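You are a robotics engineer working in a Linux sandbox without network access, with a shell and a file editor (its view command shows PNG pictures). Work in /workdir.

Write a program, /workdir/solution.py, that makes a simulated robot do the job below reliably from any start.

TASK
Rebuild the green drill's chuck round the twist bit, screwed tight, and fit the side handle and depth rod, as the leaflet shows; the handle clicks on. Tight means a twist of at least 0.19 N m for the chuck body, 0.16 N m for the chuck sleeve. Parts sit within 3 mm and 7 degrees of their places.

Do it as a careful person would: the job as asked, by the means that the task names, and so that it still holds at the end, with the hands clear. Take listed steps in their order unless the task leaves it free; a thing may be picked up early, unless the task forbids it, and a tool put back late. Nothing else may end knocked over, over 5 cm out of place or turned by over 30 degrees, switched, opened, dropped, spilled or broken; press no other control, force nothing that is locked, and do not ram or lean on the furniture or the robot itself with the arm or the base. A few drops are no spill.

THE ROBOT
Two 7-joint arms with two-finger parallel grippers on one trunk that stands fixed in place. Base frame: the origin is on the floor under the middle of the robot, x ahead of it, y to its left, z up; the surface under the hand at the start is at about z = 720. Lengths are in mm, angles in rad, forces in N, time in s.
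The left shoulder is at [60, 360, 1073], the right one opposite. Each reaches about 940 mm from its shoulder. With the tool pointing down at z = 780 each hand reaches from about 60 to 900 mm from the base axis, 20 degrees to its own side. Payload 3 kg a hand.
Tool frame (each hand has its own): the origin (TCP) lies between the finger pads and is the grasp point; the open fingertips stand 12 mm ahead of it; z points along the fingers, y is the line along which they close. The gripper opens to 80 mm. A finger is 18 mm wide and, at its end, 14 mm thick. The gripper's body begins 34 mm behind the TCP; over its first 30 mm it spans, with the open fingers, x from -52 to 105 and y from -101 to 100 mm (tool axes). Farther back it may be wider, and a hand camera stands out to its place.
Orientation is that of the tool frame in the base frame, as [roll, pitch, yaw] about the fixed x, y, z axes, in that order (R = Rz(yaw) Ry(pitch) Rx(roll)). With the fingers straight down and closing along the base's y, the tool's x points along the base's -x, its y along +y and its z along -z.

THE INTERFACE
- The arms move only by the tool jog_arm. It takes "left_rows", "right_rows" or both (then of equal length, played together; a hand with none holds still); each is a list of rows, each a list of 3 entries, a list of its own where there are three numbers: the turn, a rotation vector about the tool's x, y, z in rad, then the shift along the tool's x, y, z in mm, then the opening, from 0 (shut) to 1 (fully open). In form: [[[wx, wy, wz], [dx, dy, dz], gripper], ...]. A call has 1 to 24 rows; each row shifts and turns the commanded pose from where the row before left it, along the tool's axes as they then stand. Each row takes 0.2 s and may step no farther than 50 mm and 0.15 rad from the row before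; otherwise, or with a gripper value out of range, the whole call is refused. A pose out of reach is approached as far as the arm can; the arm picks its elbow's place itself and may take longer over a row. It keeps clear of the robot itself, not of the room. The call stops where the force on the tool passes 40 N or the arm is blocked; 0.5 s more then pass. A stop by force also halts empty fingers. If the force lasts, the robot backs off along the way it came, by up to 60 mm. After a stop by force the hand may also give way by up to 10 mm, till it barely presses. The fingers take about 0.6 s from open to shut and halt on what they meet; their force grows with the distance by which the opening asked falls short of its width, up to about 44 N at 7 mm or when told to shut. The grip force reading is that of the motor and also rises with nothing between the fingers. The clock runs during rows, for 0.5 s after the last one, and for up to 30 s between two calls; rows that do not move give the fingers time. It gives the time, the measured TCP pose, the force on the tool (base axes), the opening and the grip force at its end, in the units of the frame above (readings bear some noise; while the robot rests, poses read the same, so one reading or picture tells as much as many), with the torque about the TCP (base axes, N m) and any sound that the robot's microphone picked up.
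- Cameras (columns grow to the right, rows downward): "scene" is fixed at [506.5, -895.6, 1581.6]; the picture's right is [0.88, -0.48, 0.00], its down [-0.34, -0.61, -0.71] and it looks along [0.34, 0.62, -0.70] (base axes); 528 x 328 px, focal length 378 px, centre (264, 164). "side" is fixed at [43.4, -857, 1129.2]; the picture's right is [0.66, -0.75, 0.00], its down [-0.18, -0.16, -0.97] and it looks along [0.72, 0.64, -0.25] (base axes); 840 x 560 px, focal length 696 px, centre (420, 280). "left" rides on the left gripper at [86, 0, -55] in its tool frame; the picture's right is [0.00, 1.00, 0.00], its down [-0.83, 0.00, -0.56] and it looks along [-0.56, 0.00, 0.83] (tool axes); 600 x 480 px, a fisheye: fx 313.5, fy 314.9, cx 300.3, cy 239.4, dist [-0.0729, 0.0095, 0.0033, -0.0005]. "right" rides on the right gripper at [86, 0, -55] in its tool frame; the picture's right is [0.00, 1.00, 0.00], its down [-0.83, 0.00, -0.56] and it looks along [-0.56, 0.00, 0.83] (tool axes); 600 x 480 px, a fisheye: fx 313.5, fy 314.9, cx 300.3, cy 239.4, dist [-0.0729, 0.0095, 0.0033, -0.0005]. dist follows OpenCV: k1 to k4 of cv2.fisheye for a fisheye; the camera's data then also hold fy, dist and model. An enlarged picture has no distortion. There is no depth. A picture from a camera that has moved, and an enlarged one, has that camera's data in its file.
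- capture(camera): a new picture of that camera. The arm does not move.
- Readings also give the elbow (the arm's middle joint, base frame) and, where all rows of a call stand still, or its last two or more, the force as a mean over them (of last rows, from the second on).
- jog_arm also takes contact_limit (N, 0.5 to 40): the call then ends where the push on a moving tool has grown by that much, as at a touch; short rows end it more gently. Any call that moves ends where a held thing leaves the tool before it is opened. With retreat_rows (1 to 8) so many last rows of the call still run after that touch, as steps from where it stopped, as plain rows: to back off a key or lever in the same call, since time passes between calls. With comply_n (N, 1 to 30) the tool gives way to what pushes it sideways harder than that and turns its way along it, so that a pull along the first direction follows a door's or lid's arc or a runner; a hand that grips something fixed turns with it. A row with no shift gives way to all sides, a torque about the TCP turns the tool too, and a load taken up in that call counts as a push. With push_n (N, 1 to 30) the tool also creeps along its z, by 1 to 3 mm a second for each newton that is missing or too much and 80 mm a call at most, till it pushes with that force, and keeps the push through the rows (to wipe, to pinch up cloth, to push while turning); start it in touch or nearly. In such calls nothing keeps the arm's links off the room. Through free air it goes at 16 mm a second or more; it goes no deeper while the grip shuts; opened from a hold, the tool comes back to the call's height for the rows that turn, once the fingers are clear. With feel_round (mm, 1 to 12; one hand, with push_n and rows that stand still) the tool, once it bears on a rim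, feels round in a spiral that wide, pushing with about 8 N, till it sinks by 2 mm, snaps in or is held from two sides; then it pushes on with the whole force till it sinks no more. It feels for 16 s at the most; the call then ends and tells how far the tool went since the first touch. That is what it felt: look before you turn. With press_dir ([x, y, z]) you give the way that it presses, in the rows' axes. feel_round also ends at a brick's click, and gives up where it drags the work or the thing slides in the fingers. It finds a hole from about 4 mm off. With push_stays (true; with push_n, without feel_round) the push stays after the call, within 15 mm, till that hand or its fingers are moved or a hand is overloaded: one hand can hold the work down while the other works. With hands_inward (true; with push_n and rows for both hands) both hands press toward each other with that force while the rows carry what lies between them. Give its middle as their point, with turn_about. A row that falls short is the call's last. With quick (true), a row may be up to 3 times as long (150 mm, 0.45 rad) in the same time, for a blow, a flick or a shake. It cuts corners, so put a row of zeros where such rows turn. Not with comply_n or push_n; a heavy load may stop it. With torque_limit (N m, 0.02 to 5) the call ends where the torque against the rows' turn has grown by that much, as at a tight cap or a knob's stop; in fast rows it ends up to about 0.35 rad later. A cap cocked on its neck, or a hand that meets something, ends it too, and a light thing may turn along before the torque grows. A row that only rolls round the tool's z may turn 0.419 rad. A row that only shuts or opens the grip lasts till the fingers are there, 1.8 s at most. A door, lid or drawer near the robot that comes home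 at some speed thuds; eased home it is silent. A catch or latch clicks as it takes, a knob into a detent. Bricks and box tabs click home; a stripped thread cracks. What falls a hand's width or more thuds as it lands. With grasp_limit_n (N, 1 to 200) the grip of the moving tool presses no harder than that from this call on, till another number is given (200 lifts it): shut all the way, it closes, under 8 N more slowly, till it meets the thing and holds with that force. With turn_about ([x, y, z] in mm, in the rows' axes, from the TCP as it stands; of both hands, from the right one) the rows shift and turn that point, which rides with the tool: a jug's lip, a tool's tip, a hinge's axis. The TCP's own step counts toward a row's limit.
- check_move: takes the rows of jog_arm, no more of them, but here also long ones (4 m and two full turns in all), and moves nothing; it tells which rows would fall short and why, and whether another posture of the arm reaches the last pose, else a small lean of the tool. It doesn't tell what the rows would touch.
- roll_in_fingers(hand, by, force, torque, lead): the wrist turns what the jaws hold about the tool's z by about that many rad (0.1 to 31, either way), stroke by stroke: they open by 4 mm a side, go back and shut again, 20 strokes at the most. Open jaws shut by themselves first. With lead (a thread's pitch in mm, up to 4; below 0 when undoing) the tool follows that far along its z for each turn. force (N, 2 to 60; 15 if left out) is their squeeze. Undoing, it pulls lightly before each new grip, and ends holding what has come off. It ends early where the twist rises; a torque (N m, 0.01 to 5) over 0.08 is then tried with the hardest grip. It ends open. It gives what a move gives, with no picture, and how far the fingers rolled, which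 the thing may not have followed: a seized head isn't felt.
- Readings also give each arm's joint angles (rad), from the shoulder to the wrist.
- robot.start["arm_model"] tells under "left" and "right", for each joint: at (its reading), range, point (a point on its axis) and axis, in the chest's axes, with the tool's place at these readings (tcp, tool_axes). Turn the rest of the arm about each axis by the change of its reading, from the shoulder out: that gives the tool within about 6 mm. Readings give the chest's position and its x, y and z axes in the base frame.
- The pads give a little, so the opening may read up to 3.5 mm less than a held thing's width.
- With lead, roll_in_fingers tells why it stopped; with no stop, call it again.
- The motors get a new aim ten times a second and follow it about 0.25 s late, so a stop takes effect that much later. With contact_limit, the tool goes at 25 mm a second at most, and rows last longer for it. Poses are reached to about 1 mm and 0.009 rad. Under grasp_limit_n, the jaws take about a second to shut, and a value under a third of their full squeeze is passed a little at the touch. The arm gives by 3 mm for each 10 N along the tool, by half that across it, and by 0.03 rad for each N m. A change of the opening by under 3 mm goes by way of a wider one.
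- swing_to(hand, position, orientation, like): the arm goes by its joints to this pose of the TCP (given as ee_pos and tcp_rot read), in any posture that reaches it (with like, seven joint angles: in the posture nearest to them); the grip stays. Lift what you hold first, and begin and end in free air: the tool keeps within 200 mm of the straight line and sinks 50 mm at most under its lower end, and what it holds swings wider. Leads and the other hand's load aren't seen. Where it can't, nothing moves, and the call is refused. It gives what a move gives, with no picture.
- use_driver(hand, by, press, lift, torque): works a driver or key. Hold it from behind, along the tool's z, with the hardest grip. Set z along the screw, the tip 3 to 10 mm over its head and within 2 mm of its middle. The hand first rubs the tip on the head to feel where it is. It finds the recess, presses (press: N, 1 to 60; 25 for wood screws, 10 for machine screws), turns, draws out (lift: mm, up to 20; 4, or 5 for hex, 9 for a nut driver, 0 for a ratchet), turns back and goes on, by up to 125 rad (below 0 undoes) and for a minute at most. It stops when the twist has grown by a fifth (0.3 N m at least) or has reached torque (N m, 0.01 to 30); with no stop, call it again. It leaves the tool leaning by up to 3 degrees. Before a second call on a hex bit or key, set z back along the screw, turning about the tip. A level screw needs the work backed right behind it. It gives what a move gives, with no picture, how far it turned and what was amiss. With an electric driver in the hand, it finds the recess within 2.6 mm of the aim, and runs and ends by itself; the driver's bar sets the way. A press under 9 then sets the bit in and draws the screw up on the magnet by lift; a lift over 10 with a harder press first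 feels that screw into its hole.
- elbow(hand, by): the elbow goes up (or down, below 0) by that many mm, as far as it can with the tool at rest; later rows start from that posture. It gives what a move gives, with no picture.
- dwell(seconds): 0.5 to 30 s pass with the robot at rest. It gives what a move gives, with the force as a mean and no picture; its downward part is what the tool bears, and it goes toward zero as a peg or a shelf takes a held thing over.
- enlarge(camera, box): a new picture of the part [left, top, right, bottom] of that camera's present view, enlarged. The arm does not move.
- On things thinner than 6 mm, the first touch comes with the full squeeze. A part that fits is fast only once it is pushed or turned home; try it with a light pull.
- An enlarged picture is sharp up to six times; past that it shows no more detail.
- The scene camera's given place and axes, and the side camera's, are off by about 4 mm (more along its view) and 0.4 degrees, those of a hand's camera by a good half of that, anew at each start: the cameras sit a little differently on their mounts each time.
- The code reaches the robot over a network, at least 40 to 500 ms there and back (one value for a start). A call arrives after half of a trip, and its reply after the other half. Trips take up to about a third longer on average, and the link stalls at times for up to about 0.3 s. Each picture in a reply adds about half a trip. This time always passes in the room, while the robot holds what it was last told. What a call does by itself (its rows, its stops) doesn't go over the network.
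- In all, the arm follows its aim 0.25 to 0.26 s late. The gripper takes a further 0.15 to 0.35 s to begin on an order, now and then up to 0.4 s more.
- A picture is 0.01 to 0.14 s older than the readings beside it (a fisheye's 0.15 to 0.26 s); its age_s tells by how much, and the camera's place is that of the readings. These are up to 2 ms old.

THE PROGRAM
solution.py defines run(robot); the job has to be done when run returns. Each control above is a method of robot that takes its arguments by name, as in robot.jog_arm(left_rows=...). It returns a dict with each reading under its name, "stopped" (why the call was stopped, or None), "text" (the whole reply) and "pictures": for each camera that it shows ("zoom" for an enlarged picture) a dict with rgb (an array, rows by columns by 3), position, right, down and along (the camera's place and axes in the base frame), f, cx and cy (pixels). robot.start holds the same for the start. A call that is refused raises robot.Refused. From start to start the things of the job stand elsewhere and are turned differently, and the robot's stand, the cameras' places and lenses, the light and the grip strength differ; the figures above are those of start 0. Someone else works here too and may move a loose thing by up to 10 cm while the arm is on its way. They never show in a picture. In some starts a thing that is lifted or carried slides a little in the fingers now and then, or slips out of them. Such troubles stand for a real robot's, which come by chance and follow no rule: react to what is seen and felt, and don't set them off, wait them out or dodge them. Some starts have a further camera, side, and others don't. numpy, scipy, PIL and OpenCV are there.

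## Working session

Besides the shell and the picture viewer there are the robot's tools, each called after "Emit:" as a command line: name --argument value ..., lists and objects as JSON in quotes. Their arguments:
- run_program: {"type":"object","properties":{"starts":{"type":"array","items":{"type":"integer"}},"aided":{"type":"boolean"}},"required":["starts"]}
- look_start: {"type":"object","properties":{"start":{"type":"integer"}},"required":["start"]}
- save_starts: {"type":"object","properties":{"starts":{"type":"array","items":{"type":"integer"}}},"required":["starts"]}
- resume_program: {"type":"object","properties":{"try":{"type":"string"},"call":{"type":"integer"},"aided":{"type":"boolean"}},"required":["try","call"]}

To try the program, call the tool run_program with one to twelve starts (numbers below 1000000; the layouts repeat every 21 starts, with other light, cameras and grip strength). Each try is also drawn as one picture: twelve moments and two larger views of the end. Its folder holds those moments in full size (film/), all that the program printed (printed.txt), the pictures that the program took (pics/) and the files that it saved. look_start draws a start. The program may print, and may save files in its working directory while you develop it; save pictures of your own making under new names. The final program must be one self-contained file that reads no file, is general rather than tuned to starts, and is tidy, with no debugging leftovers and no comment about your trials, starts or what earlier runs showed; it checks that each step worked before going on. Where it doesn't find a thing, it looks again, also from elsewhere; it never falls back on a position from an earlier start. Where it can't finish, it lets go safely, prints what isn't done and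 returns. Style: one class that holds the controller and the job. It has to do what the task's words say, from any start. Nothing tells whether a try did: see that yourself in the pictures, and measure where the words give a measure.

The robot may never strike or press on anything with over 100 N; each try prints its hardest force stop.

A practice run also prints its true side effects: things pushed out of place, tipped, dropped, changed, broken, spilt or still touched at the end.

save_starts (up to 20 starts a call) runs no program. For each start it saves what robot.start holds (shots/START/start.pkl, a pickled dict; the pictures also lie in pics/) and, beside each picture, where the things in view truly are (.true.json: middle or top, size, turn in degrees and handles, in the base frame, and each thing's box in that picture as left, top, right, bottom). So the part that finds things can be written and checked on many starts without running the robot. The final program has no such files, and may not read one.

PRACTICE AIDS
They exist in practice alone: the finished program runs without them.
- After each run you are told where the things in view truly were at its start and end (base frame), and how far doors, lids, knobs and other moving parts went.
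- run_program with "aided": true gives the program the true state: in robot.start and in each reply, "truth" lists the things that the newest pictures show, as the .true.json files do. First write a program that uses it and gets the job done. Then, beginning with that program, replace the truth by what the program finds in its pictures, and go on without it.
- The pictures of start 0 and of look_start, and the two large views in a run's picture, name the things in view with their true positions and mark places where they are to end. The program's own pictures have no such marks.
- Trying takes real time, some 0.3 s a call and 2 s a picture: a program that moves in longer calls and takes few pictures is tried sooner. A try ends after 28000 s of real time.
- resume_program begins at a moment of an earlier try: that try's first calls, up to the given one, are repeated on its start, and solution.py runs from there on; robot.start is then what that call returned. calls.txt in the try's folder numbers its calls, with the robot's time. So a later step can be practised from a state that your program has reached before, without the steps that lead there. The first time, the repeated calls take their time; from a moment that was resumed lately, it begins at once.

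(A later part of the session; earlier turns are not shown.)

```bash
cd /workdir; ls runs | tail -20; cat runs/015_start2/log.txt | cut -c1-230 | awk 'NR>=1' | grep -v 'screw' | head -190
```

```text
013_start25
013_start26
013_start27
013_start28
013_start29
013_start33
013_start34
013_start35
013_start38
013_start40
014_start0
014_start1
014_start13
014_start3
015_start0
015_start1
015_start13
015_start2
015_start5
015_start7
#1 t=2.2 grip<calibrate  right=1 grasp_limit_n=200 p=[495.5 -274.6 1109.4] F=[-0.3 -0.1 -0.3] Mz=-0.05 w=56.1  
#2 t=3.0 grip<calibrate  right=1 grasp_limit_n=200 p=[495.5 -274.6 1109.4] F=[-0.3 -0.4 -0.3] Mz=0.0 w=56.1  
  fit 5 calibrate X [ 495.96 -273.79 1109.25] yaw180.0 tilt179.9 share=0.95 
#6 t=7.7 grip<calibrate  left=1 grasp_limit_n=200 p=[495.6 163.4 1168.3] F=[1.1 0.0 0.4] Mz=0.0 w=56.0  
#7 t=8.6 grip<calibrate  left=1 grasp_limit_n=200 p=[495.6 163.4 1168.3] F=[-0.5 0.6 -0.4] Mz=0.02 w=56.0  
  fit 10 calibrate X [ 493.78  162.48 1170.12] yaw-179.7 tilt179.8 share=0.96 
#11 t=13.7 survey  right=4 p=[539.8 -331.3 1064.6] F=[-0.5 0.1 0.9] Mz=-0.02 w=0.1  
#14 t=17.1 survey  left=6 p=[540.3 220.3 1064.1] F=[-0.6 0.4 0.0] Mz=0.03 w=0.0  
  fit 16 find_fixtures DRILL [ 779.94 -129.65  940.  ] yaw-89.7 tilt0.0 share=0.76 
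  fit 16 find_fixtures RACK [800.17 130.12 754.5 ] yaw-90.2 tilt0.0 share=0.92 
  fit 16 find_fixtures LEAFLET [ 968.61 -439.98  724.64] yaw-93.1 tilt0.0 share=0.91 
  fit 17 spot HANDLE [678.4  -70.95 720.05] yaw-60.4 tilt0.0 share=0.99 err[ 0.1  0.4 -0. ] true yaw-60.0 tilt0 z[720.0, 750.0]
  fit 18 spot BODY [ 664.45 -266.84  719.05] yaw0.0 tilt0.0 share=0.89 err[1.5 1.2 0.1] true yaw67.0 tilt0 z[720.0, 753.0]
  fit 19 spot SLEEVE [ 787.7  -375.59  720.11] yaw0.0 tilt0.0 share=0.94 err[0.7 1.4 0.1] true yaw-50.0 tilt0 z[720.0, 756.0]
#20 t=39.3 travel<park  left=7 p=[479.0 380.7 1032.9] F=[-0.7 -0.3 -1.9] Mz=-0.02 w=0.0  
#21 t=42.9 travel<survey  right=12 p=[780.7 -129.2 994.1] F=[0.1 -0.5 0.3] Mz=0.02 w=79.4  
  fit 23 survey NOSE [ 780.19 -129.58  939.61] yaw-89.7 tilt0.0 share=0.93 
  plan side handle right grip 10 at [648. -17. 740.   0.   0.   0. 120.] to [610.  63. 740.   0.   0.   0.  60.] False 0.65 1.91 cpu1.6
#24 t=53.4 travel<pick  right=24 p=[585.9 -20.5 850.1] F=[0.0 -0.3 -0.8] Mz=0.02 w=51.6 cpu3.5 
#25 t=55.7 travel<pick  right=8 p=[647.9 -15.6 771.8] F=[0.4 0.0 -0.4] Mz=0.02 w=51.6  
  fit 28 pick HANDLE [674.25 -74.14 720.03] yaw-66.5 tilt0.0 share=0.06 err[13.2 78.3 -0. ] true yaw-53.0 tilt0 z[720.0, 750.0]
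>>> 28 Trouble: the side handle is not where it was.
#29 t=59.7 grip<back_off  right=1 grasp_limit_n=200 p=[647.8 -15.7 771.6] F=[1.2 -0.5 -0.2] Mz=0.01 w=61.5  
#30 t=61.6 back_off  right=6 cl=15 p=[647.9 -16.8 801.0] F=[-0.6 -0.6 0.5] Mz=0.01 w=61.5  
#31 t=67.5 travel<locate  right=24 p=[558.0 -70.2 934.0] F=[0.3 0.6 -0.3] Mz=0.04 w=0.0  
  fit 34 spot HANDLE [755.37 180.64 719.98] yaw90.0 tilt0.0 share=0.29 err[112.4 246.4  -0.1] true yaw-53.0 tilt0 z[720.0, 750.0]
  fit 35 spot HANDLE [ 670.16 -146.16  719.89] yaw-53.2 tilt0.0 share=0.95 err[ 0.1  1.1 -0.2] true yaw-53.0 tilt0 z[720.0, 750.0]
  plan side handle left grip 5 at [633. -96. 740.   0.   0.   0. -53.] to [599.  66. 740.   0.   0.   0. -90.] False 0.61 1.97 cpu1.8
#36 t=77.6 travel<park  right=12 p=[481.6 -382.2 1034.5] F=[0.0 0.6 -0.5] Mz=-0.02 w=0.0 cpu2.7 
#37 t=82.7 travel<pick  left=20 p=[634.5 -97.9 771.3] F=[0.3 -0.4 -0.4] Mz=-0.02 w=52.4  
  fit 40 pick HANDLE [ 669.97 -146.69  719.71] yaw-53.5 tilt0.0 share=0.81 err[ 0.1  0.7 -0.3] true yaw-53.0 tilt0 z[720.0, 750.0]
#41 t=86.3 settle<pick  left=1 p=[633.7 -97.3 771.4] F=[0.4 0.0 0.6] Mz=0.0 w=52.4  
#42 t=87.2 settle<pick  left=1 p=[633.5 -97.7 771.6] F=[1.2 0.4 -0.6] Mz=0.03 w=52.4  
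#43 t=88.1 settle<pick  left=1 p=[633.7 -97.4 771.5] F=[0.5 -0.1 -0.2] Mz=0.0 w=52.4  
#44 t=89.0 settle<pick  left=1 p=[633.1 -96.3 771.9] F=[0.7 0.5 -0.6] Mz=-0.03 w=52.4  
#45 t=91.1 pick<fetch  left=7 cl=5 p=[633.2 -96.7 739.3] F=[0.3 -0.5 1.3] Mz=0.0 w=52.4  
#46 t=92.4 grip<pick  left=1 grasp_limit_n=200 p=[633.2 -96.7 739.3] F=[0.3 -0.8 -0.1] Mz=-0.03 w=28.8  
#47 t=94.1 pick<fetch  left=5 p=[633.5 -95.3 785.1] F=[1.0 0.1 -1.3] Mz=0.01 w=28.8  
#48 t=96.8 travel<hover  left=8 p=[598.3 64.0 785.6] F=[1.0 -0.7 -0.7] Mz=-0.02 w=28.8  
  fit 51 check_hold HANDLE [598.76   1.54 764.39] yaw-90.0 tilt0.3 share=0.74 err[-0.3  0.7 -1.5] true yaw-90.0 tilt0 z[765.0, 796.0]
  fit 51 check_hold HANDLE [598.67   0.74 764.14] yaw-90.3 tilt0.4 share=0.84 err[-0.2 -0.  -1.8] true yaw-90.0 tilt0 z[765.0, 796.0]
#52 t=101.4 set_down<fetch  left=8 cl=4 p=[599.2 67.4 746.6] F=[0.4 -0.4 -0.4] Mz=-0.03 w=28.8  
#53 t=104.3 set_down<fetch  left=12 cl=2 p=[599.2 67.3 739.6] F=[0.9 0.3 0.3] Mz=0.0 w=28.8  stopped in row 11: CONTACT
#54 t=105.7 grip<let_go  left=1 grasp_limit_n=200 p=[599.2 67.3 739.6] F=[0.9 0.1 -0.1] Mz=0.02 w=51.5  
#55 t=107.2 lift<let_go  left=4 p=[598.5 67.9 771.2] F=[0.4 -0.3 -1.1] Mz=0.0 w=51.5  
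  plan side handle right grip 1 at [600.   4. 736.   0.   0.   0.  70.] to [ 780. -130.  934.    0.    0.    0.   70.] True 0.76 0.58 cpu0.7
#56 t=112.7 travel<park  left=19 p=[480.2 376.7 1036.4] F=[-0.3 -0.3 0.3] Mz=0.0 w=51.5  
#57 t=117.3 travel<pick  right=17 p=[599.2 4.5 769.0] F=[-0.4 0.6 -0.1] Mz=-0.01 w=79.5  
  fit 60 pick HANDLE [598.81   4.51 719.73] yaw-90.1 tilt0.0 share=0.90 err[-0.1 -0.2 -0.3] true yaw-90.0 tilt0 z[720.0, 750.0]
#61 t=122.1 pick<fetch  right=7 cl=5 p=[600.2 4.8 736.0] F=[0.8 0.0 -0.1] Mz=0.02 w=79.5  
#62 t=124.1 grip<pick  right=1 grasp_limit_n=200 p=[599.7 4.5 735.8] F=[0.5 0.1 0.5] Mz=0.02 w=57.1  
#63 t=126.0 pick<fetch  right=5 p=[599.2 3.1 779.5] F=[0.7 -0.8 -0.9] Mz=0.01 w=57.1  
#64 t=131.4 travel<hover  right=17 p=[779.7 -126.5 986.2] F=[0.8 0.3 -1.4] Mz=0.02 w=57.1  
  fit 67 check_hold HANDLE [ 779.67 -126.76  969.44] yaw-89.6 tilt0.2 share=0.73 err[ 0.4  0.5 -0.5] true yaw-90.0 tilt0 z[970.0, 1000.0]
  fit 67 check_hold HANDLE [ 779.84 -126.09  969.06] yaw-89.6 tilt0.4 share=0.74 err[ 0.5  1.  -0.6] true yaw-90.0 tilt0 z[970.0, 1000.0]
  fit 67 check_hold HANDLE [ 779.84 -126.09  969.06] yaw-89.6 tilt0.4 share=0.74 err[ 0.5  1.  -0.6] true yaw-90.0 tilt0 z[970.0, 1000.0]
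#68 t=135.5 settle<insert  right=3 p=[780.9 -129.7 960.7] F=[0.2 -0.3 -1.3] Mz=0.0 w=57.1  
#69 t=136.4 settle<insert  right=1 p=[780.6 -131.0 961.7] F=[-0.1 0.1 -0.5] Mz=-0.04 w=57.1  
#70 t=137.3 settle<insert  right=1 p=[780.2 -129.4 960.0] F=[-0.2 -0.3 -0.5] Mz=0.0 w=57.1  
#71 t=141.1 insert<fit_handle  right=15 cl=3 p=[780.0 -129.9 934.1] F=[5.0 1.1 -1.9] Mz=-0.03 w=57.1  heard: snap | stopped in row 15: CONTACTheard: snap | stopped in row 15: the force on the tool changed by as much as was asked; 
#72 t=142.7 press<fit_handle  right=4 push_n=12 p=[780.1 -129.9 934.0] F=[-4.0 -1.3 12.3] Mz=0.1 w=57.1  
#73 t=144.1 press<fit_handle  right=4 push_n=20 p=[780.1 -129.9 934.0] F=[-3.1 -2.2 17.0] Mz=-0.03 w=57.1  
#74 t=146.2 grip<let_go  right=1 grasp_limit_n=200 p=[780.0 -129.9 933.9] F=[0.1 0.4 -1.2] Mz=0.02 w=77.9  
#75 t=148.2 lift<let_go  right=6 p=[780.4 -128.9 966.1] F=[-0.1 0.6 0.7] Mz=0.02 w=77.9  
  fit 78 confirm HANDLE [ 779.99 -129.55  917.47] yaw-90.0 tilt0.7 share=0.75 err[ 0.1  0.7 -0.5] true yaw-90.0 tilt0 z[918.0, 948.0]
  plan chuck body right grip 0 at [ 664. -267.  746.    0.    0.    0.   -0.] to [ 780. -130.  977.    0.    0.    0.   -0.] True 0.40 0.25 cpu1.8
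#79 t=157.9 travel<pick  right=21 p=[665.4 -268.6 777.3] F=[0.0 0.8 -0.2] Mz=0.03 w=52.4 cpu2.8 
  fit 81 pick BODY [ 663.22 -267.65  719.4 ] yaw0.0 tilt0.0 share=0.84 err[0.2 0.3 0.4] true yaw67.0 tilt0 z[720.0, 753.0]
#82 t=160.6 settle<pick  right=1 p=[663.1 -267.2 778.3] F=[0.2 0.5 0.0] Mz=0.0 w=52.4  
#83 t=162.7 pick<fetch  right=7 cl=5 p=[662.3 -266.6 747.4] F=[0.4 0.1 0.8] Mz=-0.01 w=52.4  
#84 t=164.5 grip<pick  right=1 grasp_limit_n=200 p=[662.2 -266.8 747.3] F=[0.3 -0.1 0.1] Mz=-0.02 w=30.3  
#85 t=166.2 pick<fetch  right=5 p=[663.3 -266.4 792.2] F=[-0.9 -0.3 -2.1] Mz=0.01 w=30.3  
#86 t=171.6 travel<hover  right=16 p=[778.1 -131.2 999.9] F=[0.0 0.1 -1.6] Mz=-0.03 w=30.3  
  fit 88 check_hold BODY [ 780.33 -131.53  971.15] yaw0.0 tilt0.8 share=0.97 err[ 1.1 -0.5 -0.9] true yaw68.0 tilt0 z[972.0, 1005.0]
#89 t=174.3 settle<insert  right=2 p=[778.0 -128.1 989.6] F=[0.9 0.2 -2.0] Mz=-0.04 w=30.3  
#90 t=175.2 settle<insert  right=1 p=[778.1 -128.3 989.2] F=[-0.5 0.0 -1.8] Mz=0.0 w=30.3  
#91 t=176.0 settle<insert  right=1 p=[778.2 -128.6 988.9] F=[1.4 -0.2 -0.6] Mz=-0.01 w=30.3  
#92 t=176.9 settle<insert  right=1 p=[778.9 -129.6 989.5] F=[-0.4 0.2 -2.1] Mz=-0.01 w=30.3  
#93 t=178.6 insert<fit_body  right=8 cl=3 p=[777.5 -129.3 984.4] F=[-0.5 -0.3 -1.8] Mz=0.02 w=30.3  stopped in row 5: CONTACT
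#94 t=182.4 press<insert  right=4 push_n=8 feel_round=3 p=[779.0 -129.8 976.7] F=[-0.6 -0.7 0.0] Mz=-0.03 w=30.3  the right tool went since the first touch: [1.4 -0.4 -7.7] | stopped in row 4: it sank and bears again or is held fr
#124 t=251.2 grip<tighten  right=1 grasp_limit_n=200 p=[779.4 -129.5 971.5] F=[2.1 0.5 0.0] Mz=-0.01 w=30.4  
  fit 135 fit_body FACE [ 780.14 -129.78  943.7 ] yaw75.3 tilt0.0 share=1.00 err[ 0.1  0.2 -0.3] true yaw75.0 tilt0 z[944.0, 977.0]
  plan chuck jaw left grip 0 at [775. 177. 770.   0.   0.   0. -90.] to [653.  -5. 745.   0.   0.   0.   0.] False 0.60 1.59 cpu4.2
#136 t=275.1 travel<park  right=24 p=[483.0 -375.5 1031.9] F=[0.3 0.2 0.7] Mz=0.0 w=48.7 cpu5.0 
#137 t=276.1 travel<park  right=2 p=[479.1 -378.8 1032.4] F=[0.7 0.3 -0.3] Mz=-0.01 w=48.7  
#138 t=281.7 travel<pick  left=22 p=[774.4 175.2 784.5] F=[-0.4 -0.2 0.4] Mz=-0.03 w=27.6  
  fit 140 pick JAW [774.92 180.36 744.67] yaw-90.2 tilt0.2 share=0.84 err[-0.1  0.4 -0.3] true yaw-90.0 tilt0 z[745.0, 777.0]
#141 t=284.2 settle<pick  left=1 p=[774.2 177.4 783.8] F=[-0.6 -0.2 0.5] Mz=0.01 w=27.6  
#142 t=285.1 settle<pick  left=1 p=[774.7 178.5 784.1] F=[0.0 1.1 0.4] Mz=0.01 w=27.6  
#143 t=286.1 settle<pick  left=1 p=[775.3 177.0 783.7] F=[0.0 -0.5 -0.3] Mz=0.02 w=27.6  
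#144 t=287.0 settle<pick  left=1 p=[775.3 177.0 783.9] F=[0.0 1.2 0.1] Mz=-0.03 w=27.6  
#145 t=288.3 pick<fetch  left=3 cl=5 p=[774.7 177.4 770.6] F=[0.0 0.4 -0.4] Mz=-0.02 w=27.6  
#146 t=289.6 grip<pick  left=1 grasp_limit_n=200 p=[774.4 177.8 770.6] F=[0.2 -0.3 -0.1] Mz=0.0 w=5.3  
#147 t=291.5 pick<fetch  left=6 p=[775.1 178.2 794.7] F=[-0.5 -0.2 -0.6] Mz=-0.01 w=5.3  
#148 t=296.9 travel<hover  left=21 p=[652.4 -5.7 790.1] F=[0.7 0.1 -0.6] Mz=-0.02 w=5.3  
  fit 150 check_hold JAW [650.46  -5.48 764.26] yaw-0.2 tilt0.9 share=1.00 err[ 0.2 -0.5 -0.8] true yaw0.0 tilt0 z[765.0, 797.0]
#151 t=300.9 set_down<fetch  left=8 cl=4 p=[652.6 -4.5 751.5] F=[-0.2 -1.1 0.3] Mz=0.03 w=5.3  
#152 t=303.8 set_down<fetch  left=13 cl=2 p=[652.5 -5.9 745.5] F=[0.2 -0.3 0.1] Mz=0.02 w=5.3  stopped in row 11: CONTACT
#153 t=305.0 grip<let_go  left=1 grasp_limit_n=200 p=[652.5 -5.9 745.4] F=[0.1 0.7 -0.3] Mz=-0.02 w=28.5  
#154 t=306.5 lift<let_go  left=4 p=[652.7 -4.8 777.5] F=[0.3 0.1 -0.1] Mz=-0.01 w=28.5  
  plan chuck jaw right grip 3 at [655.  -6. 746.   0.   8.  -0.  -0.] to [ 784. -116.  994.   -8.    2.    0.   75.] True 0.43 0.75 cpu1.5
#155 t=312.6 travel<park  left=17 p=[480.5 379.3 1035.0] F=[-0.9 1.1 0.7] Mz=-0.03 w=28.5 cpu2.0 
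#156 t=317.1 travel<pick  right=17 p=[655.5 -6.4 778.1] F=[0.7 -0.2 -0.3] Mz=0.0 w=28.5  
  fit 158 pick JAW [649.53  -6.13 719.7 ] yaw-1.6 tilt0.0 share=0.93 err[-0.5 -0.1 -0.3] true yaw0.0 tilt0 z[720.0, 752.0]
#159 t=319.9 settle<pick  right=1 p=[655.3 -6.5 778.0] F=[-0.1 0.2 -0.3] Mz=0.03 w=28.5  
#160 t=320.9 settle<pick  right=1 p=[655.3 -6.4 778.1] F=[0.1 -1.0 -0.3] Mz=0.0 w=28.5  
#161 t=321.8 settle<pick  right=1 p=[654.5 -5.6 779.2] F=[0.2 -0.2 0.6] Mz=-0.01 w=28.5  
#162 t=322.7 settle<pick  right=1 p=[654.3 -6.2 778.1] F=[0.7 -0.2 0.1] Mz=0.0 w=28.5  
#163 t=324.8 pick<fetch  right=7 cl=5 p=[654.9 -5.6 746.0] F=[0.3 0.0 0.0] Mz=-0.02 w=28.5  
#164 t=326.1 grip<pick  right=1 grasp_limit_n=200 p=[654.6 -5.2 745.6] F=[0.0 0.6 0.7] Mz=-0.04 w=5.3  
#165 t=327.8 pick<fetch  right=5 p=[654.3 -5.6 790.5] F=[-0.3 -0.2 -1.2] Mz=0.02 w=5.3  
#166 t=335.5 travel<hover  right=24 p=[784.9 -116.0 1028.7] F=[-1.4 -0.3 0.4] Mz=0.0 w=5.3 cpu2.2 
  fit 168 check_hold JAW [ 783.81 -120.74 1002.45] yaw75.6 tilt0.2 share=0.94 err[-0.4  0.2 -0.6] true yaw76.0 tilt0 z[1003.0, 1035.0]
#169 t=338.4 settle<insert  right=3 p=[783.3 -115.5 1008.9] F=[1.0 0.9 0.9] Mz=0.03 w=5.3  
#170 t=339.4 settle<insert  right=1 p=[783.2 -115.4 1006.9] F=[0.0 -0.5 -0.8] Mz=0.01 w=5.3  
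#171 t=340.3 settle<insert  right=1 p=[783.4 -115.5 1007.0] F=[-0.1 -1.0 -0.1] Mz=0.01 w=5.3  
#172 t=341.1 settle<insert  right=1 p=[784.2 -117.3 1007.0] F=[0.0 0.3 0.5] Mz=0.01 w=5.3  
#173 t=344.0 insert<fit_jaw  right=10 cl=3 p=[783.2 -115.9 989.4] F=[0.9 -0.2 -0.8] Mz=0.0 w=5.3  stopped in row 10: CONTACT
#174 t=345.1 grip<let_go  right=1 grasp_limit_n=200 p=[783.1 -115.8 989.4] F=[1.0 -0.4 0.2] Mz=0.02 w=15.2  
#175 t=346.6 lift<let_go  right=4 p=[782.6 -116.0 1013.9] F=[-0.1 -0.7 -0.2] Mz=0.0 w=15.2  
  fit 177 confirm JAW [ 782.25 -120.17  960.66] yaw75.3 tilt0.1 share=0.91 err[ 0.   0.8 -1.3] true yaw75.0 tilt0 z[962.0, 994.0]
  plan chuck jaw left grip 12 at [774. 131. 770.  -0. -12.   0.  -0.] to [650.  -4. 745. -12.   0.   0. -90.] False 0.75 1.71 cpu2.7
#178 t=356.0 travel<park  right=20 p=[481.6 -380.2 1035.7] F=[-0.5 0.2 0.2] Mz=0.01 w=15.2 cpu3.2 
#179 t=357.4 park<travel swing_to hand=right p=[480.1 -380.2 1034.3] F=[1.0 0.1 -0.1] Mz=0.01 w=15.2  
#180 t=362.4 travel<pick  left=19 p=[775.2 131.9 784.0] F=[0.6 0.2 0.0] Mz=-0.01 w=31.3  
  fit 182 pick JAW [775.34 130.51 744.41] yaw-90.2 tilt0.7 share=0.78 err[ 0.4  0.3 -0.6] true yaw-90.0 tilt0 z[745.0, 777.0]
#183 t=364.9 settle<pick  left=1 p=[774.0 131.5 783.3] F=[-0.2 -0.2 0.5] Mz=0.01 w=31.3  
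#184 t=365.9 settle<pick  left=1 p=[775.0 131.0 783.3] F=[-0.2 0.6 0.6] Mz=0.0 w=31.3  
#185 t=367.1 pick<fetch  left=3 cl=5 p=[774.4 131.4 769.7] F=[0.8 0.0 0.7] Mz=0.04 w=31.3  
#186 t=368.6 grip<pick  left=1 grasp_limit_n=200 p=[774.2 131.1 769.7] F=[1.2 0.1 -0.2] Mz=-0.03 w=8.9  
#187 t=370.5 pick<fetch  left=6 p=[773.4 130.9 792.0] F=[0.0 -0.6 0.1] Mz=0.01 w=8.9  
#188 t=377.0 travel<hover  left=24 p=[604.5 -4.3 837.1] F=[0.5 -0.3 -0.1] Mz=-0.01 w=8.9  
#189 t=378.3 travel<hover  left=3 p=[648.7 -3.8 792.5] F=[-0.2 -0.5 0.2] Mz=0.01 w=8.9  
  fit 191 check_hold JAW [648.12  -5.52 766.91] yaw179.0 tilt0.7 share=0.85 err[ 0.  -1.4 -1.1] true yaw179.0 tilt2 z[768.0, 800.0]
#192 t=382.5 set_down<fetch  left=9 cl=4 p=[650.0 -3.4 751.7] F=[0.6 0.4 0.3] Mz=0.02 w=8.9  
#193 t=385.5 set_down<fetch  left=13 cl=2 p=[651.3 -4.6 744.6] F=[0.6 -0.1 -0.5] Mz=0.01 w=8.9  stopped in row 12: CONTACT
#194 t=386.8 grip<let_go  left=1 grasp_limit_n=200 p=[651.2 -4.7 744.6] F=[-0.4 -0.4 -0.7] Mz=0.02 w=31.7  
#195 t=388.3 lift<let_go  left=4 p=[651.0 -5.1 776.6] F=[0.2 -0.2 0.4] Mz=-0.02 w=31.7  
  plan chuck jaw right grip 8 at [646.  -6. 746.  -0.  -8.   0.  -0.] to [ 766. -134.  994.    2.   -8.    0.   15.] True 0.43 0.73 cpu1.2
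#196 t=394.8 travel<park  left=20 p=[478.9 379.2 1033.3] F=[0.2 -0.5 -0.4] Mz=0.05 w=31.7 cpu1.7 
#197 t=399.5 travel<pick  right=17 p=[646.6 -5.7 778.7] F=[0.1 0.4 -0.7] Mz=-0.04 w=28.3  
  fit 199 pick JAW [650.44  -5.19 719.73] yaw-180.0 tilt0.0 share=0.90 err[-0.6 -0.2 -0.3] true yaw-180.0 tilt0 z[720.0, 752.0]
#200 t=402.3 settle<pick  right=1 p=[645.9 -5.8 777.8] F=[0.8 -0.8 0.6] Mz=0.03 w=28.3  
#201 t=403.2 settle<pick  right=1 p=[644.9 -5.5 778.0] F=[-1.0 -0.2 -0.1] Mz=0.01 w=28.3  
#202 t=405.3 pick<fetch  right=7 cl=5 p=[643.8 -5.6 745.6] F=[0.3 0.1 0.5] Mz=0.01 w=28.3  
#203 t=406.6 grip<pick  right=1 grasp_limit_n=200 p=[643.8 -5.3 745.5] F=[0.0 0.2 -0.5] Mz=-0.02 w=5.2  
#204 t=408.2 pick<fetch  right=5 p=[643.2 -5.9 789.1] F=[-0.7 -0.2 -0.3] Mz=0.01 w=5.2  
#205 t=412.4 travel<hover  right=13 p=[765.1 -133.3 1031.2] F=[0.7 0.8 0.5] Mz=-0.01 w=5.2  
  fit 207 check_hold JAW [ 772.3  -131.61 1004.71] yaw-165.2 tilt2.0 share=0.86 err[-0.3  0.5 -0.3] true yaw-165.0 tilt0 z[1005.0, 1037.0]
#208 t=415.3 settle<insert  right=3 p=[765.0 -133.0 1008.0] F=[0.0 -0.3 0.8] Mz=0.0 w=5.2  
#209 t=416.4 settle<insert  right=1 p=[765.7 -134.2 1007.9] F=[0.4 -0.2 -0.1] Mz=0.03 w=5.2  
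#210 t=417.3 settle<insert  right=1 p=[764.5 -134.0 1006.4] F=[0.1 0.7 0.8] Mz=0.04 w=5.2  
#211 t=418.2 settle<insert  right=1 p=[764.4 -134.0 1007.8] F=[1.3 -0.9 -1.0] Mz=0.01 w=5.2  
#212 t=420.9 insert<fit_jaw  right=10 cl=3 p=[765.3 -133.4 989.3] F=[-1.4 -0.1 0.4] Mz=-0.02 w=5.2  
#213 t=422.2 grip<let_go  right=1 grasp_limit_n=200 p=[765.3 -133.3 989.1] F=[-0.4 0.9 0.7] Mz=0.01 w=15.1  
#214 t=423.7 lift<let_go  right=4 p=[766.0 -132.8 1013.4] F=[0.0 0.5 -0.2] Mz=0.01 w=15.1  
  fit 216 confirm JAW [ 771.31 -131.89  961.13] yaw-164.7 tilt0.1 share=0.90 err[ 0.3  0.4 -0.9] true yaw-165.0 tilt0 z[962.0, 994.0]
  plan chuck jaw left grip 12 at [774.  81. 770.  -0. -12.   0.  -0.] to [649.  -6. 745.   6. -10.   0.  30.] False 0.70 1.86 cpu2.8
#217 t=432.2 travel<park  right=14 p=[478.5 -379.9 1034.1] F=[-0.4 -0.8 -0.5] Mz=0.03 w=15.1 cpu3.4 
#218 t=436.8 travel<pick  left=17 p=[774.8 83.5 782.6] F=[0.2 0.5 0.2] Mz=-0.01 w=31.7  
  fit 220 pick JAW [774.13  80.76 744.76] yaw-90.2 tilt0.6 share=0.56 err[-0.9  0.6 -0.2] true yaw-90.0 tilt0 z[745.0, 777.0]
#221 t=439.3 settle<pick  left=1 p=[772.6 82.0 783.0] F=[0.7 0.7 0.2] Mz=-0.01 w=31.7  
#222 t=440.2 settle<pick  left=1 p=[772.7 80.4 782.7] F=[0.6 -0.4 -0.5] Mz=0.0 w=31.7  
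#223 t=441.1 settle<pick  left=1 p=[773.3 81.4 783.7] F=[1.2 0.8 0.3] Mz=-0.01 w=31.7  
#224 t=442.4 pick<fetch  left=3 cl=5 p=[773.2 81.8 769.4] F=[0.3 0.2 -0.2] Mz=-0.01 w=31.7  
#225 t=443.9 grip<pick  left=1 grasp_limit_n=200 p=[773.0 81.0 769.5] F=[0.5 -0.6 0.9] Mz=0.0 w=8.8  
#226 t=445.8 pick<fetch  left=6 p=[773.1 80.7 792.0] F=[-0.4 1.1 -0.6] Mz=-0.03 w=8.8  
#227 t=448.3 travel<hover  left=8 p=[649.4 -4.5 789.4] F=[0.1 0.8 0.2] Mz=-0.03 w=8.8  
  fit 229 check_hold JAW [651.69  -3.74 764.7 ] yaw-61.4 tilt2.7 share=0.53 err[-0.3 -0.4 -0.3] true yaw-61.0 tilt2 z[765.0, 797.0]
  fit 229 check_hold JAW [652.32  -3.15 764.17] yaw-60.3 tilt2.2 share=0.80 err[ 0.4  0.2 -0.8] true yaw-61.0 tilt2 z[765.0, 797.0]
#230 t=452.3 set_down<fetch  left=8 cl=4 p=[646.8 -6.8 751.5] F=[0.6 0.2 -0.5] Mz=-0.02 w=8.8  
#231 t=455.4 set_down<fetch  left=13 cl=2 p=[647.8 -7.4 744.7] F=[-0.1 0.2 0.9] Mz=0.01 w=8.8  stopped in row 12: CONTACT
#232 t=456.7 grip<let_go  left=1 grasp_limit_n=200 p=[647.9 -7.4 744.7] F=[-0.6 -0.4 0.0] Mz=0.03 w=31.8  
#233 t=458.2 lift<let_go  left=4 p=[646.8 -7.5 777.6] F=[0.1 -0.1 -0.7] Mz=-0.02 w=31.8  
  plan chuck jaw right grip 3 at [653. -11. 746.   7.   4.  -0. -60.] to [ 790. -140.  994.    6.    6.   -0.  -45.] True 0.52 0.82 cpu0.9
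#234 t=463.6 travel<park  left=17 p=[480.3 380.1 1033.8] F=[0.3 0.9 0.7] Mz=0.01 w=31.8  
#235 t=468.1 travel<pick  right=17 p=[653.4 -12.1 778.5] F=[-0.3 1.5 0.4] Mz=-0.02 w=28.1  
  fit 237 pick JAW [648.91  -7.53 719.79] yaw-61.6 tilt0.0 share=0.88 err[-0.6  0.3 -0.2] true yaw-61.0 tilt0 z[720.0, 752.0]
#238 t=470.7 settle<pick  right=1 p=[652.3 -10.8 778.7] F=[0.0 0.6 -0.1] Mz=-0.02 w=28.1  
#239 t=471.6 settle<pick  right=1 p=[651.1 -11.6 778.7] F=[-0.3 0.3 -0.5] Mz=0.0 w=28.1  
#240 t=473.7 pick<fetch  right=7 cl=5 p=[652.1 -11.6 744.9] F=[0.9 0.1 0.6] Mz=-0.02 w=28.1  
#241 t=475.1 grip<pick  right=1 grasp_limit_n=200 p=[652.1 -11.6 745.4] F=[0.0 0.0 0.2] Mz=0.02 w=5.3  
#242 t=476.8 pick<fetch  right=5 p=[651.0 -13.1 789.7] F=[1.1 0.7 -0.1] Mz=-0.03 w=5.3  
#243 t=483.1 travel<hover  right=20 p=[790.0 -140.8 1028.6] F=[-0.4 0.2 0.6] Mz=-0.01 w=5.3 cpu1.6 
  fit 245 check_hold JAW [ 786.93 -137.38 1002.04] yaw-44.6 tilt0.5 share=1.00 err[ 0.1  0.2 -1. ] true yaw-45.0 tilt1 z[1003.0, 1035.0]
#246 t=485.9 settle<insert  right=3 p=[790.1 -139.9 1008.4] F=[-0.4 -0.3 -0.9] Mz=0.03 w=5.3  
#247 t=486.8 settle<insert  right=1 p=[790.6 -139.0 1007.0] F=[-0.5 -0.5 -0.1] Mz=0.01 w=5.3  
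#248 t=487.7 settle<insert  right=1 p=[790.6 -138.9 1008.3] F=[0.1 0.4 -0.8] Mz=-0.02 w=5.3  
#249 t=488.6 settle<insert  right=1 p=[789.0 -139.5 1007.2] F=[0.0 0.3 0.6] Mz=0.01 w=5.3  
#250 t=490.8 insert<fit_jaw  right=10 cl=3 p=[789.6 -139.7 997.2] F=[1.3 0.1 -0.8] Mz=0.01 w=5.3  stopped in row 7: CONTACT
```

```bash
cd /workdir; cat runs/015_start2/log.txt | cut -c1-230 | grep -v 'screw' | tail -n +191 | grep -v settle; for s in 0 1 5 7 13; do echo == $s; grep -E '>>>|END' runs/015_start$s/log.txt | cut -c1-150; done; ls runs/015_start2; cat runs/015_start2/printed.txt
```

```text
#251 t=496.7 press<insert  right=4 push_n=8 feel_round=2 p=[790.6 -139.5 989.3] F=[-0.8 -0.2 0.1] Mz=-0.02 w=5.3  the right tool went since the first touch: [1.0 0.2 0.0] | stopped in row 4: it sank and bears again or is held from
#252 t=498.4 grip<let_go  right=1 grasp_limit_n=200 p=[790.7 -139.7 989.2] F=[0.4 0.0 -0.1] Mz=-0.03 w=15.3  
#253 t=499.9 lift<let_go  right=4 p=[792.1 -139.6 1014.1] F=[0.6 0.6 -0.1] Mz=-0.01 w=15.3  
  fit 255 confirm JAW [ 787.53 -136.84  960.79] yaw-44.7 tilt0.3 share=0.98 err[ 0.8 -0.2 -1.2] true yaw-45.0 tilt0 z[962.0, 994.0]
  plan twist bit left grip 0 at [824. 132. 801. -27. -22.   0. -50.] to [ 778. -129. 1032.   -9.  -34.    0.  -15.] True 0.41 0.40 cpu1.6
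#256 t=507.7 travel<park  right=17 p=[480.2 -379.4 1034.8] F=[0.0 -0.4 0.1] Mz=-0.04 w=15.3 cpu2.2 
#257 t=513.6 travel<pick  left=20 p=[824.6 130.4 814.4] F=[-0.3 0.6 -0.2] Mz=0.02 w=27.5  
  fit 259 pick BIT [827.5  127.17 725.88] yaw-50.2 tilt0.0 share=0.75 err[ 2.5 -2.8  0.4] true yaw-90.0 tilt0 z[726.0, 819.0]
#263 t=519.5 pick<fetch  left=3 cl=5 p=[826.1 129.5 802.4] F=[0.2 0.5 0.3] Mz=0.03 w=27.5  
#264 t=520.8 grip<pick  left=1 grasp_limit_n=200 p=[826.1 129.3 801.5] F=[0.3 0.2 0.2] Mz=0.0 w=5.3  
#265 t=523.7 pick<fetch  left=11 p=[824.9 129.8 844.5] F=[-1.1 0.1 -0.1] Mz=0.01 w=5.3  
#266 t=530.2 travel<hover  left=21 p=[777.3 -130.8 1084.2] F=[-0.1 -0.1 -0.2] Mz=-0.02 w=5.3 cpu1.5 
  fit 269 check_hold BIT [ 777.79 -130.59 1008.71] yaw-14.9 tilt1.7 share=0.83 err[ 3.1 -1.1  0.2] true yaw-55.0 tilt0 z[1008.0, 1101.0]
#274 t=540.6 insert<fit_bit  left=23 cl=3 p=[778.6 -129.5 1040.0] F=[1.4 -0.5 -0.8] Mz=0.0 w=5.3  stopped in row 19: CONTACT
#275 t=542.0 press<fit_bit  left=4 push_n=10 p=[778.2 -129.5 1037.5] F=[0.1 1.9 9.8] Mz=-0.02 w=5.3  
#276 t=543.7 grip<let_go  left=1 grasp_limit_n=200 p=[778.1 -129.5 1037.5] F=[0.0 0.0 0.0] Mz=-0.01 w=22.1  
#277 t=545.0 lift<let_go  left=3 p=[778.1 -129.8 1050.2] F=[-0.1 0.4 -0.3] Mz=0.01 w=22.1  
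  fit 279 confirm BIT [ 785.2 -130.8  962.1] yaw-14.4 tilt0.9 share=0.70 err[ 4.5 -0.7 -0.4] true yaw-55.0 tilt0 z[962.0, 1055.0]
>>> 279 Trouble: the twist bit does not sit in its place.
#280 t=548.1 grip<back_off  left=1 grasp_limit_n=200 p=[778.0 -129.8 1050.1] F=[0.7 -0.2 0.6] Mz=0.0 w=32.2  
#281 t=550.0 back_off  left=6 cl=15 p=[778.2 -129.2 1080.3] F=[-0.5 -0.4 0.2] Mz=0.02 w=32.2  
  plan twist bit right grip 0 at [ 779. -130. 1037.   -3.  -36.    0.   -4.] to [ 778. -130. 1032.   -3.  -35.    0.   -5.] True 0.37 0.36 cpu1.9
#282 t=557.8 travel<park  left=23 p=[481.3 381.4 1033.1] F=[0.5 0.3 -1.0] Mz=-0.01 w=32.2 cpu2.6 
#283 t=559.8 park<travel swing_to hand=left p=[479.8 380.2 1034.1] F=[-0.5 -0.3 -0.4] Mz=0.02 w=32.2  
#284 t=564.2 travel<pick  right=16 p=[778.6 -130.1 1069.5] F=[0.0 0.9 0.5] Mz=0.01 w=28.2  
  fit 286 pick BIT [ 784.3 -130.5  962. ] yaw-4.4 tilt0.9 share=0.62 err[ 3.7 -0.2 -0.5] true yaw-55.0 tilt0 z[962.0, 1055.0]
#289 t=569.9 pick<fetch  right=7 cl=5 p=[781.4 -130.0 1036.9] F=[-0.2 -0.1 0.3] Mz=0.0 w=28.2  
#290 t=571.2 grip<pick  right=1 grasp_limit_n=200 p=[781.4 -129.9 1037.0] F=[0.0 0.8 0.1] Mz=0.0 w=5.1  
#291 t=572.9 pick<fetch  right=5 p=[780.4 -130.1 1082.1] F=[-0.5 -0.1 -0.2] Mz=0.02 w=5.1  
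#292 t=574.3 travel<hover  right=2 p=[779.6 -129.7 1084.3] F=[-0.2 0.4 0.1] Mz=0.02 w=5.1  
  fit 295 check_hold BIT [ 778.59 -130.06 1009.61] yaw-4.7 tilt2.4 share=0.85 err[2.5 0.1 0.1] true yaw-55.0 tilt1 z[1009.0, 1103.0]
#300 t=583.6 insert<fit_bit  right=23 cl=3 p=[778.6 -128.9 1050.8] F=[1.4 -0.4 0.6] Mz=-0.03 w=5.1  stopped in row 14: CONTACT
#301 t=602.5 press<insert  right=4 push_n=8 feel_round=3 p=[782.0 -129.6 1036.3] F=[1.2 -1.2 8.0] Mz=-0.01 w=5.5  the right tool went since the first touch: [3.2 -0.9 -0.5]
#302 t=604.0 press<fit_bit  right=4 push_n=10 p=[781.3 -130.1 1036.5] F=[2.2 -1.3 9.7] Mz=-0.01 w=5.5  
#303 t=605.7 grip<let_go  right=1 grasp_limit_n=200 p=[781.2 -130.1 1036.4] F=[0.2 0.3 -0.4] Mz=0.01 w=22.0  
#304 t=607.0 lift<let_go  right=3 p=[781.7 -129.1 1050.4] F=[-0.7 -0.5 -0.6] Mz=0.01 w=22.0  
  fit 306 confirm BIT [ 785.31 -129.47  961.88] yaw-4.9 tilt0.5 share=0.69 err[ 5.  -0.6 -0.6] true yaw-50.0 tilt0 z[962.0, 1055.0]
  plan chuck sleeve right grip 0 at [ 787. -380.  739.   51.   -9.    0. -100.] to [ 777. -126.  978.  -37.  -37.    0.  135.] True 1.16 0.82 cpu2.1
#307 t=617.3 travel<pick  right=24 p=[761.8 -296.1 887.1] F=[-0.9 0.6 -0.3] Mz=-0.01 w=64.4 cpu3.2 
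#308 t=620.4 travel<pick  right=12 p=[787.8 -379.6 770.5] F=[-0.5 -0.5 -0.8] Mz=0.0 w=64.4  
  fit 310 pick SLEEVE [ 787.34 -376.05  720.03] yaw-100.0 tilt0.0 share=0.89 err[0.3 1.  0. ] true yaw-50.0 tilt0 z[720.0, 756.0]
#312 t=625.1 pick<fetch  right=7 cl=5 p=[786.7 -381.2 738.5] F=[0.6 -0.1 -0.2] Mz=-0.02 w=64.4  
#313 t=626.9 grip<pick  right=1 grasp_limit_n=200 p=[786.7 -381.2 738.5] F=[0.1 -0.4 0.6] Mz=-0.04 w=41.7  
#314 t=628.6 pick<fetch  right=5 p=[786.8 -380.1 783.2] F=[-0.9 -0.6 -1.9] Mz=-0.02 w=41.7  
#315 t=636.3 travel<hover  right=24 p=[760.3 -298.4 903.9] F=[0.4 -0.6 -2.3] Mz=0.0 w=41.7 cpu2.2 
#316 t=641.8 travel<hover  right=24 p=[718.8 -162.8 1099.8] F=[1.2 -0.5 -1.5] Mz=-0.02 w=41.7  
#317 t=646.5 travel<hover  right=20 p=[777.2 -126.6 1081.3] F=[0.1 -0.3 -1.0] Mz=0.02 w=41.7  
  fit 319 check_hold SLEEVE [ 780.62 -130.29 1062.71] yaw135.4 tilt0.5 share=0.92 err[ 0.6 -0.1 -0.3] true yaw-174.0 tilt0 z[1063.0, 1099.0]
#321 t=652.5 fit_sleeve  right=13 cl=5 p=[776.9 -125.6 1019.2] F=[0.9 0.5 -2.5] Mz=0.02 w=41.7  
#326 t=660.9 insert<fit_sleeve  right=21 cl=3 p=[777.0 -126.5 978.5] F=[-1.5 -1.3 -0.1] Mz=-0.02 w=41.7  stopped in row 21: CONTACT
#402 t=811.0 grip<tighten  right=1 grasp_limit_n=200 p=[775.8 -129.4 972.8] F=[-1.0 2.7 0.3] Mz=-0.23 w=42.1  
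  fit 410 confirm SLEEVE [ 780.18 -129.79  955.49] yaw75.3 tilt0.2 share=0.88 err[0.2 0.3 0.5] true yaw178.0 tilt0 z[955.0, 991.0]
  plan depth rod left grip 2 at [823.  73. 841. -45. -26.   0. -60.] to [ 778. -169. 1022.    0.  -51.    0.    0.] True 0.62 0.91 cpu2.8
#411 t=830.5 travel<park  right=24 p=[601.7 -251.0 1020.9] F=[-0.5 -0.3 0.6] Mz=-0.01 w=60.2 cpu4.1 
#412 t=835.6 travel<park  right=22 p=[479.8 -381.3 1034.8] F=[-0.3 -0.4 -0.1] Mz=-0.02 w=60.2  
#413 t=837.0 park<travel swing_to hand=right p=[479.9 -379.4 1033.8] F=[-0.3 0.5 -0.2] Mz=-0.02 w=60.2  
#414 t=843.4 travel<pick  left=24 p=[823.3 73.3 866.1] F=[0.5 -0.5 -0.4] Mz=-0.04 w=28.2  
#415 t=844.3 travel<pick  left=1 p=[823.2 73.1 855.1] F=[-0.6 -0.4 0.9] Mz=0.01 w=28.2  
  fit 418 pick ROD [825.97  68.9  724.81] yaw-60.2 tilt0.1 share=0.98 err[ 1.  -1.3  0.3] true yaw-90.0 tilt0 z[725.0, 850.0]
#420 t=848.9 pick<fetch  left=3 cl=5 p=[823.8 71.3 841.0] F=[0.0 -0.2 0.2] Mz=0.02 w=28.2  
#421 t=850.2 grip<pick  left=1 grasp_limit_n=200 p=[823.9 71.4 841.1] F=[0.1 -0.3 -0.3] Mz=-0.01 w=5.2  
#422 t=853.1 pick<fetch  left=11 p=[824.5 71.8 884.2] F=[-0.6 0.0 0.2] Mz=0.01 w=5.2  
#423 t=861.6 travel<hover  left=24 p=[718.4 -157.7 1061.5] F=[-0.4 -0.1 -0.4] Mz=0.05 w=5.2 cpu3.1 
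#424 t=863.5 travel<hover  left=6 p=[777.1 -170.2 1067.5] F=[-0.8 -0.1 0.5] Mz=0.03 w=5.2  
  fit 427 check_hold ROD [ 781.22 -169.39  950.27] yaw-0.2 tilt0.3 share=0.91 err[ 2.   0.4 -1.2] true yaw-30.0 tilt1 z[951.0, 1076.0]
#431 t=870.1 insert<fit_rod  left=19 cl=3 p=[777.1 -169.9 1052.7] F=[-0.3 -1.4 0.1] Mz=-0.02 w=5.2  stopped in row 4: CONTACT
#432 t=887.4 press<insert  left=4 push_n=8 feel_round=3 p=[777.1 -172.7 1052.1] F=[1.2 1.4 6.8] Mz=-0.03 w=5.2  the left tool went since the first touch: [0.6 -2.6 -0.5]
>>> 432 Trouble: the depth rod does not go in.
#433 t=889.3 back_off  left=6 cl=15 p=[775.5 -174.1 1076.5] F=[0.6 -0.5 -0.1] Mz=-0.01 w=5.2  
#434 t=890.8 travel<hover  left=2 p=[777.5 -169.9 1068.0] F=[0.3 0.8 -1.2] Mz=0.0 w=5.2  
  fit 437 check_hold ROD [ 779.17 -169.65  951.02] yaw-0.3 tilt1.0 share=0.92 err[ 2.3  0.2 -1.5] true yaw-24.0 tilt1 z[952.0, 1077.0]
#442 t=898.6 insert<fit_rod  left=19 cl=3 p=[777.0 -170.4 1052.1] F=[-0.1 0.1 0.9] Mz=-0.03 w=5.2  stopped in row 5: CONTACT
#443 t=905.9 press<insert  left=4 push_n=8 feel_round=3 p=[778.2 -170.0 1021.9] F=[-0.4 0.2 0.4] Mz=0.01 w=5.2  the left tool went since the first touch: [1.2 0.4 -30.0] | stopped in row 4: it sank and bears again or is held from 
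#444 t=907.4 press<fit_rod  left=4 push_n=12 p=[777.8 -169.8 1021.8] F=[-0.9 0.7 12.9] Mz=0.01 w=5.2  
#445 t=908.9 grip<let_go  left=1 grasp_limit_n=200 p=[777.8 -169.6 1021.8] F=[-0.5 -0.3 -0.1] Mz=0.01 w=22.0  
#446 t=910.2 lift<let_go  left=3 p=[778.3 -169.0 1034.7] F=[-0.9 0.4 0.4] Mz=-0.01 w=22.0  
  fit 449 confirm ROD [ 779.69 -169.63  905.91] yaw0.0 tilt1.3 share=0.94 err[ 1.1  0.5 -0.6] true yaw-24.0 tilt0 z[906.0, 1031.0]
#450 t=918.8 travel<park  left=24 p=[479.6 378.4 1032.6] F=[0.1 -0.2 -1.1] Mz=0.03 w=22.0  
#451 t=923.9 park<finish swing_to hand=left p=[479.7 380.4 1034.0] F=[-0.3 0.7 -0.1] Mz=0.02 w=22.0  
>>> 451 The chuck is rebuilt and tight; the side handle and the depth rod are on.
END t 923.9 cpu 103.636720475
== 0
>>> 248 Trouble: the twist bit does not sit in its place.
>>> 256 Trouble: the twist bit is not where it was.
>>> 288 Trouble: the twist bit is nowhere to be seen.
>>> 320 Trouble: the twist bit is nowhere to be seen.
>>> 351 Trouble: the twist bit is nowhere to be seen.
>>> 383 Trouble: the twist bit is nowhere to be seen.
>>> 384 Not fitted: twist bit, chuck sleeve, depth rod; the twist bit is nowhere to be seen.
END t 761.4 cpu 100.710734871
== 1
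>>> 34 Trouble: the side handle slipped out of the fingers.
>>> 68 Trouble: the side handle slipped out of the fingers.
>>> 204 Trouble: the chuck jaw does not sit in its place.
>>> 206 Trouble: the chuck jaw cannot be gripped where it lies.
>>> 208 Trouble: the chuck jaw cannot be gripped where it lies.
>>> 210 Trouble: the chuck jaw cannot be gripped where it lies.
>>> 212 Trouble: the chuck jaw cannot be gripped where it lies.
>>> 214 Trouble: the chuck jaw cannot be gripped where it lies.
>>> 215 Not fitted: chuck jaw, chuck jaw, chuck jaw, twist bit, chuck sleeve, depth rod; the chuck jaw cannot be gripped where it lies.
END t 418.7 cpu 88.47899212
== 5
>>> 174 Trouble: the chuck jaw does not sit in its place.
>>> 176 Trouble: the chuck jaw cannot be gripped where it lies.
>>> 178 Trouble: the chuck jaw cannot be gripped where it lies.
>>> 180 Trouble: the chuck jaw cannot be gripped where it lies.
>>> 182 Trouble: the chuck jaw cannot be gripped where it lies.
>>> 184 Trouble: the chuck jaw cannot be gripped where it lies.
>>> 185 Not fitted: chuck jaw, chuck jaw, chuck jaw, twist bit, chuck sleeve, depth rod; the chuck jaw cannot be gripped where it lies.
END t 405.0 cpu 71.496442778
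== 7
>>> 148 Trouble: the chuck jaw does not sit in its place.
>>> 150 Trouble: the chuck jaw cannot be gripped where it lies.
>>> 152 Trouble: the chuck jaw cannot be gripped where it lies.
>>> 154 Trouble: the chuck jaw cannot be gripped where it lies.
>>> 156 Trouble: the chuck jaw cannot be gripped where it lies.
>>> 158 Trouble: the chuck jaw cannot be gripped where it lies.
>>> 160 Not fitted: chuck jaw, chuck jaw, chuck jaw, twist bit, chuck sleeve, depth rod; the chuck jaw cannot be gripped where it lies.
END t 350.3 cpu 66.761594405
== 13
>>> 152 Trouble: the chuck jaw does not sit in its place.
>>> 154 Trouble: the chuck jaw cannot be gripped where it lies.
>>> 156 Trouble: the chuck jaw cannot be gripped where it lies.
>>> 158 Trouble: the chuck jaw cannot be gripped where it lies.
>>> 160 Trouble: the chuck jaw cannot be gripped where it lies.
>>> 162 Trouble: the chuck jaw cannot be gripped where it lies.
>>> 163 Not fitted: chuck jaw, chuck jaw, chuck jaw, twist bit, chuck sleeve, depth rod; the chuck jaw cannot be gripped where it lies.
END t 327.0 cpu 65.479331512
calls.txt
film
film.png
log.txt
main_used.py
ov
pics
printed.txt
rec
solution.py
views.pkl
#28 t=0 Trouble: the side handle is not where it was.
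#279 t=0 Trouble: the twist bit does not sit in its place.
#432 t=887.4 Trouble: the depth rod does not go in.
#451 t=923.9 The chuck is rebuilt and tight; the side handle and the depth rod are on.
```

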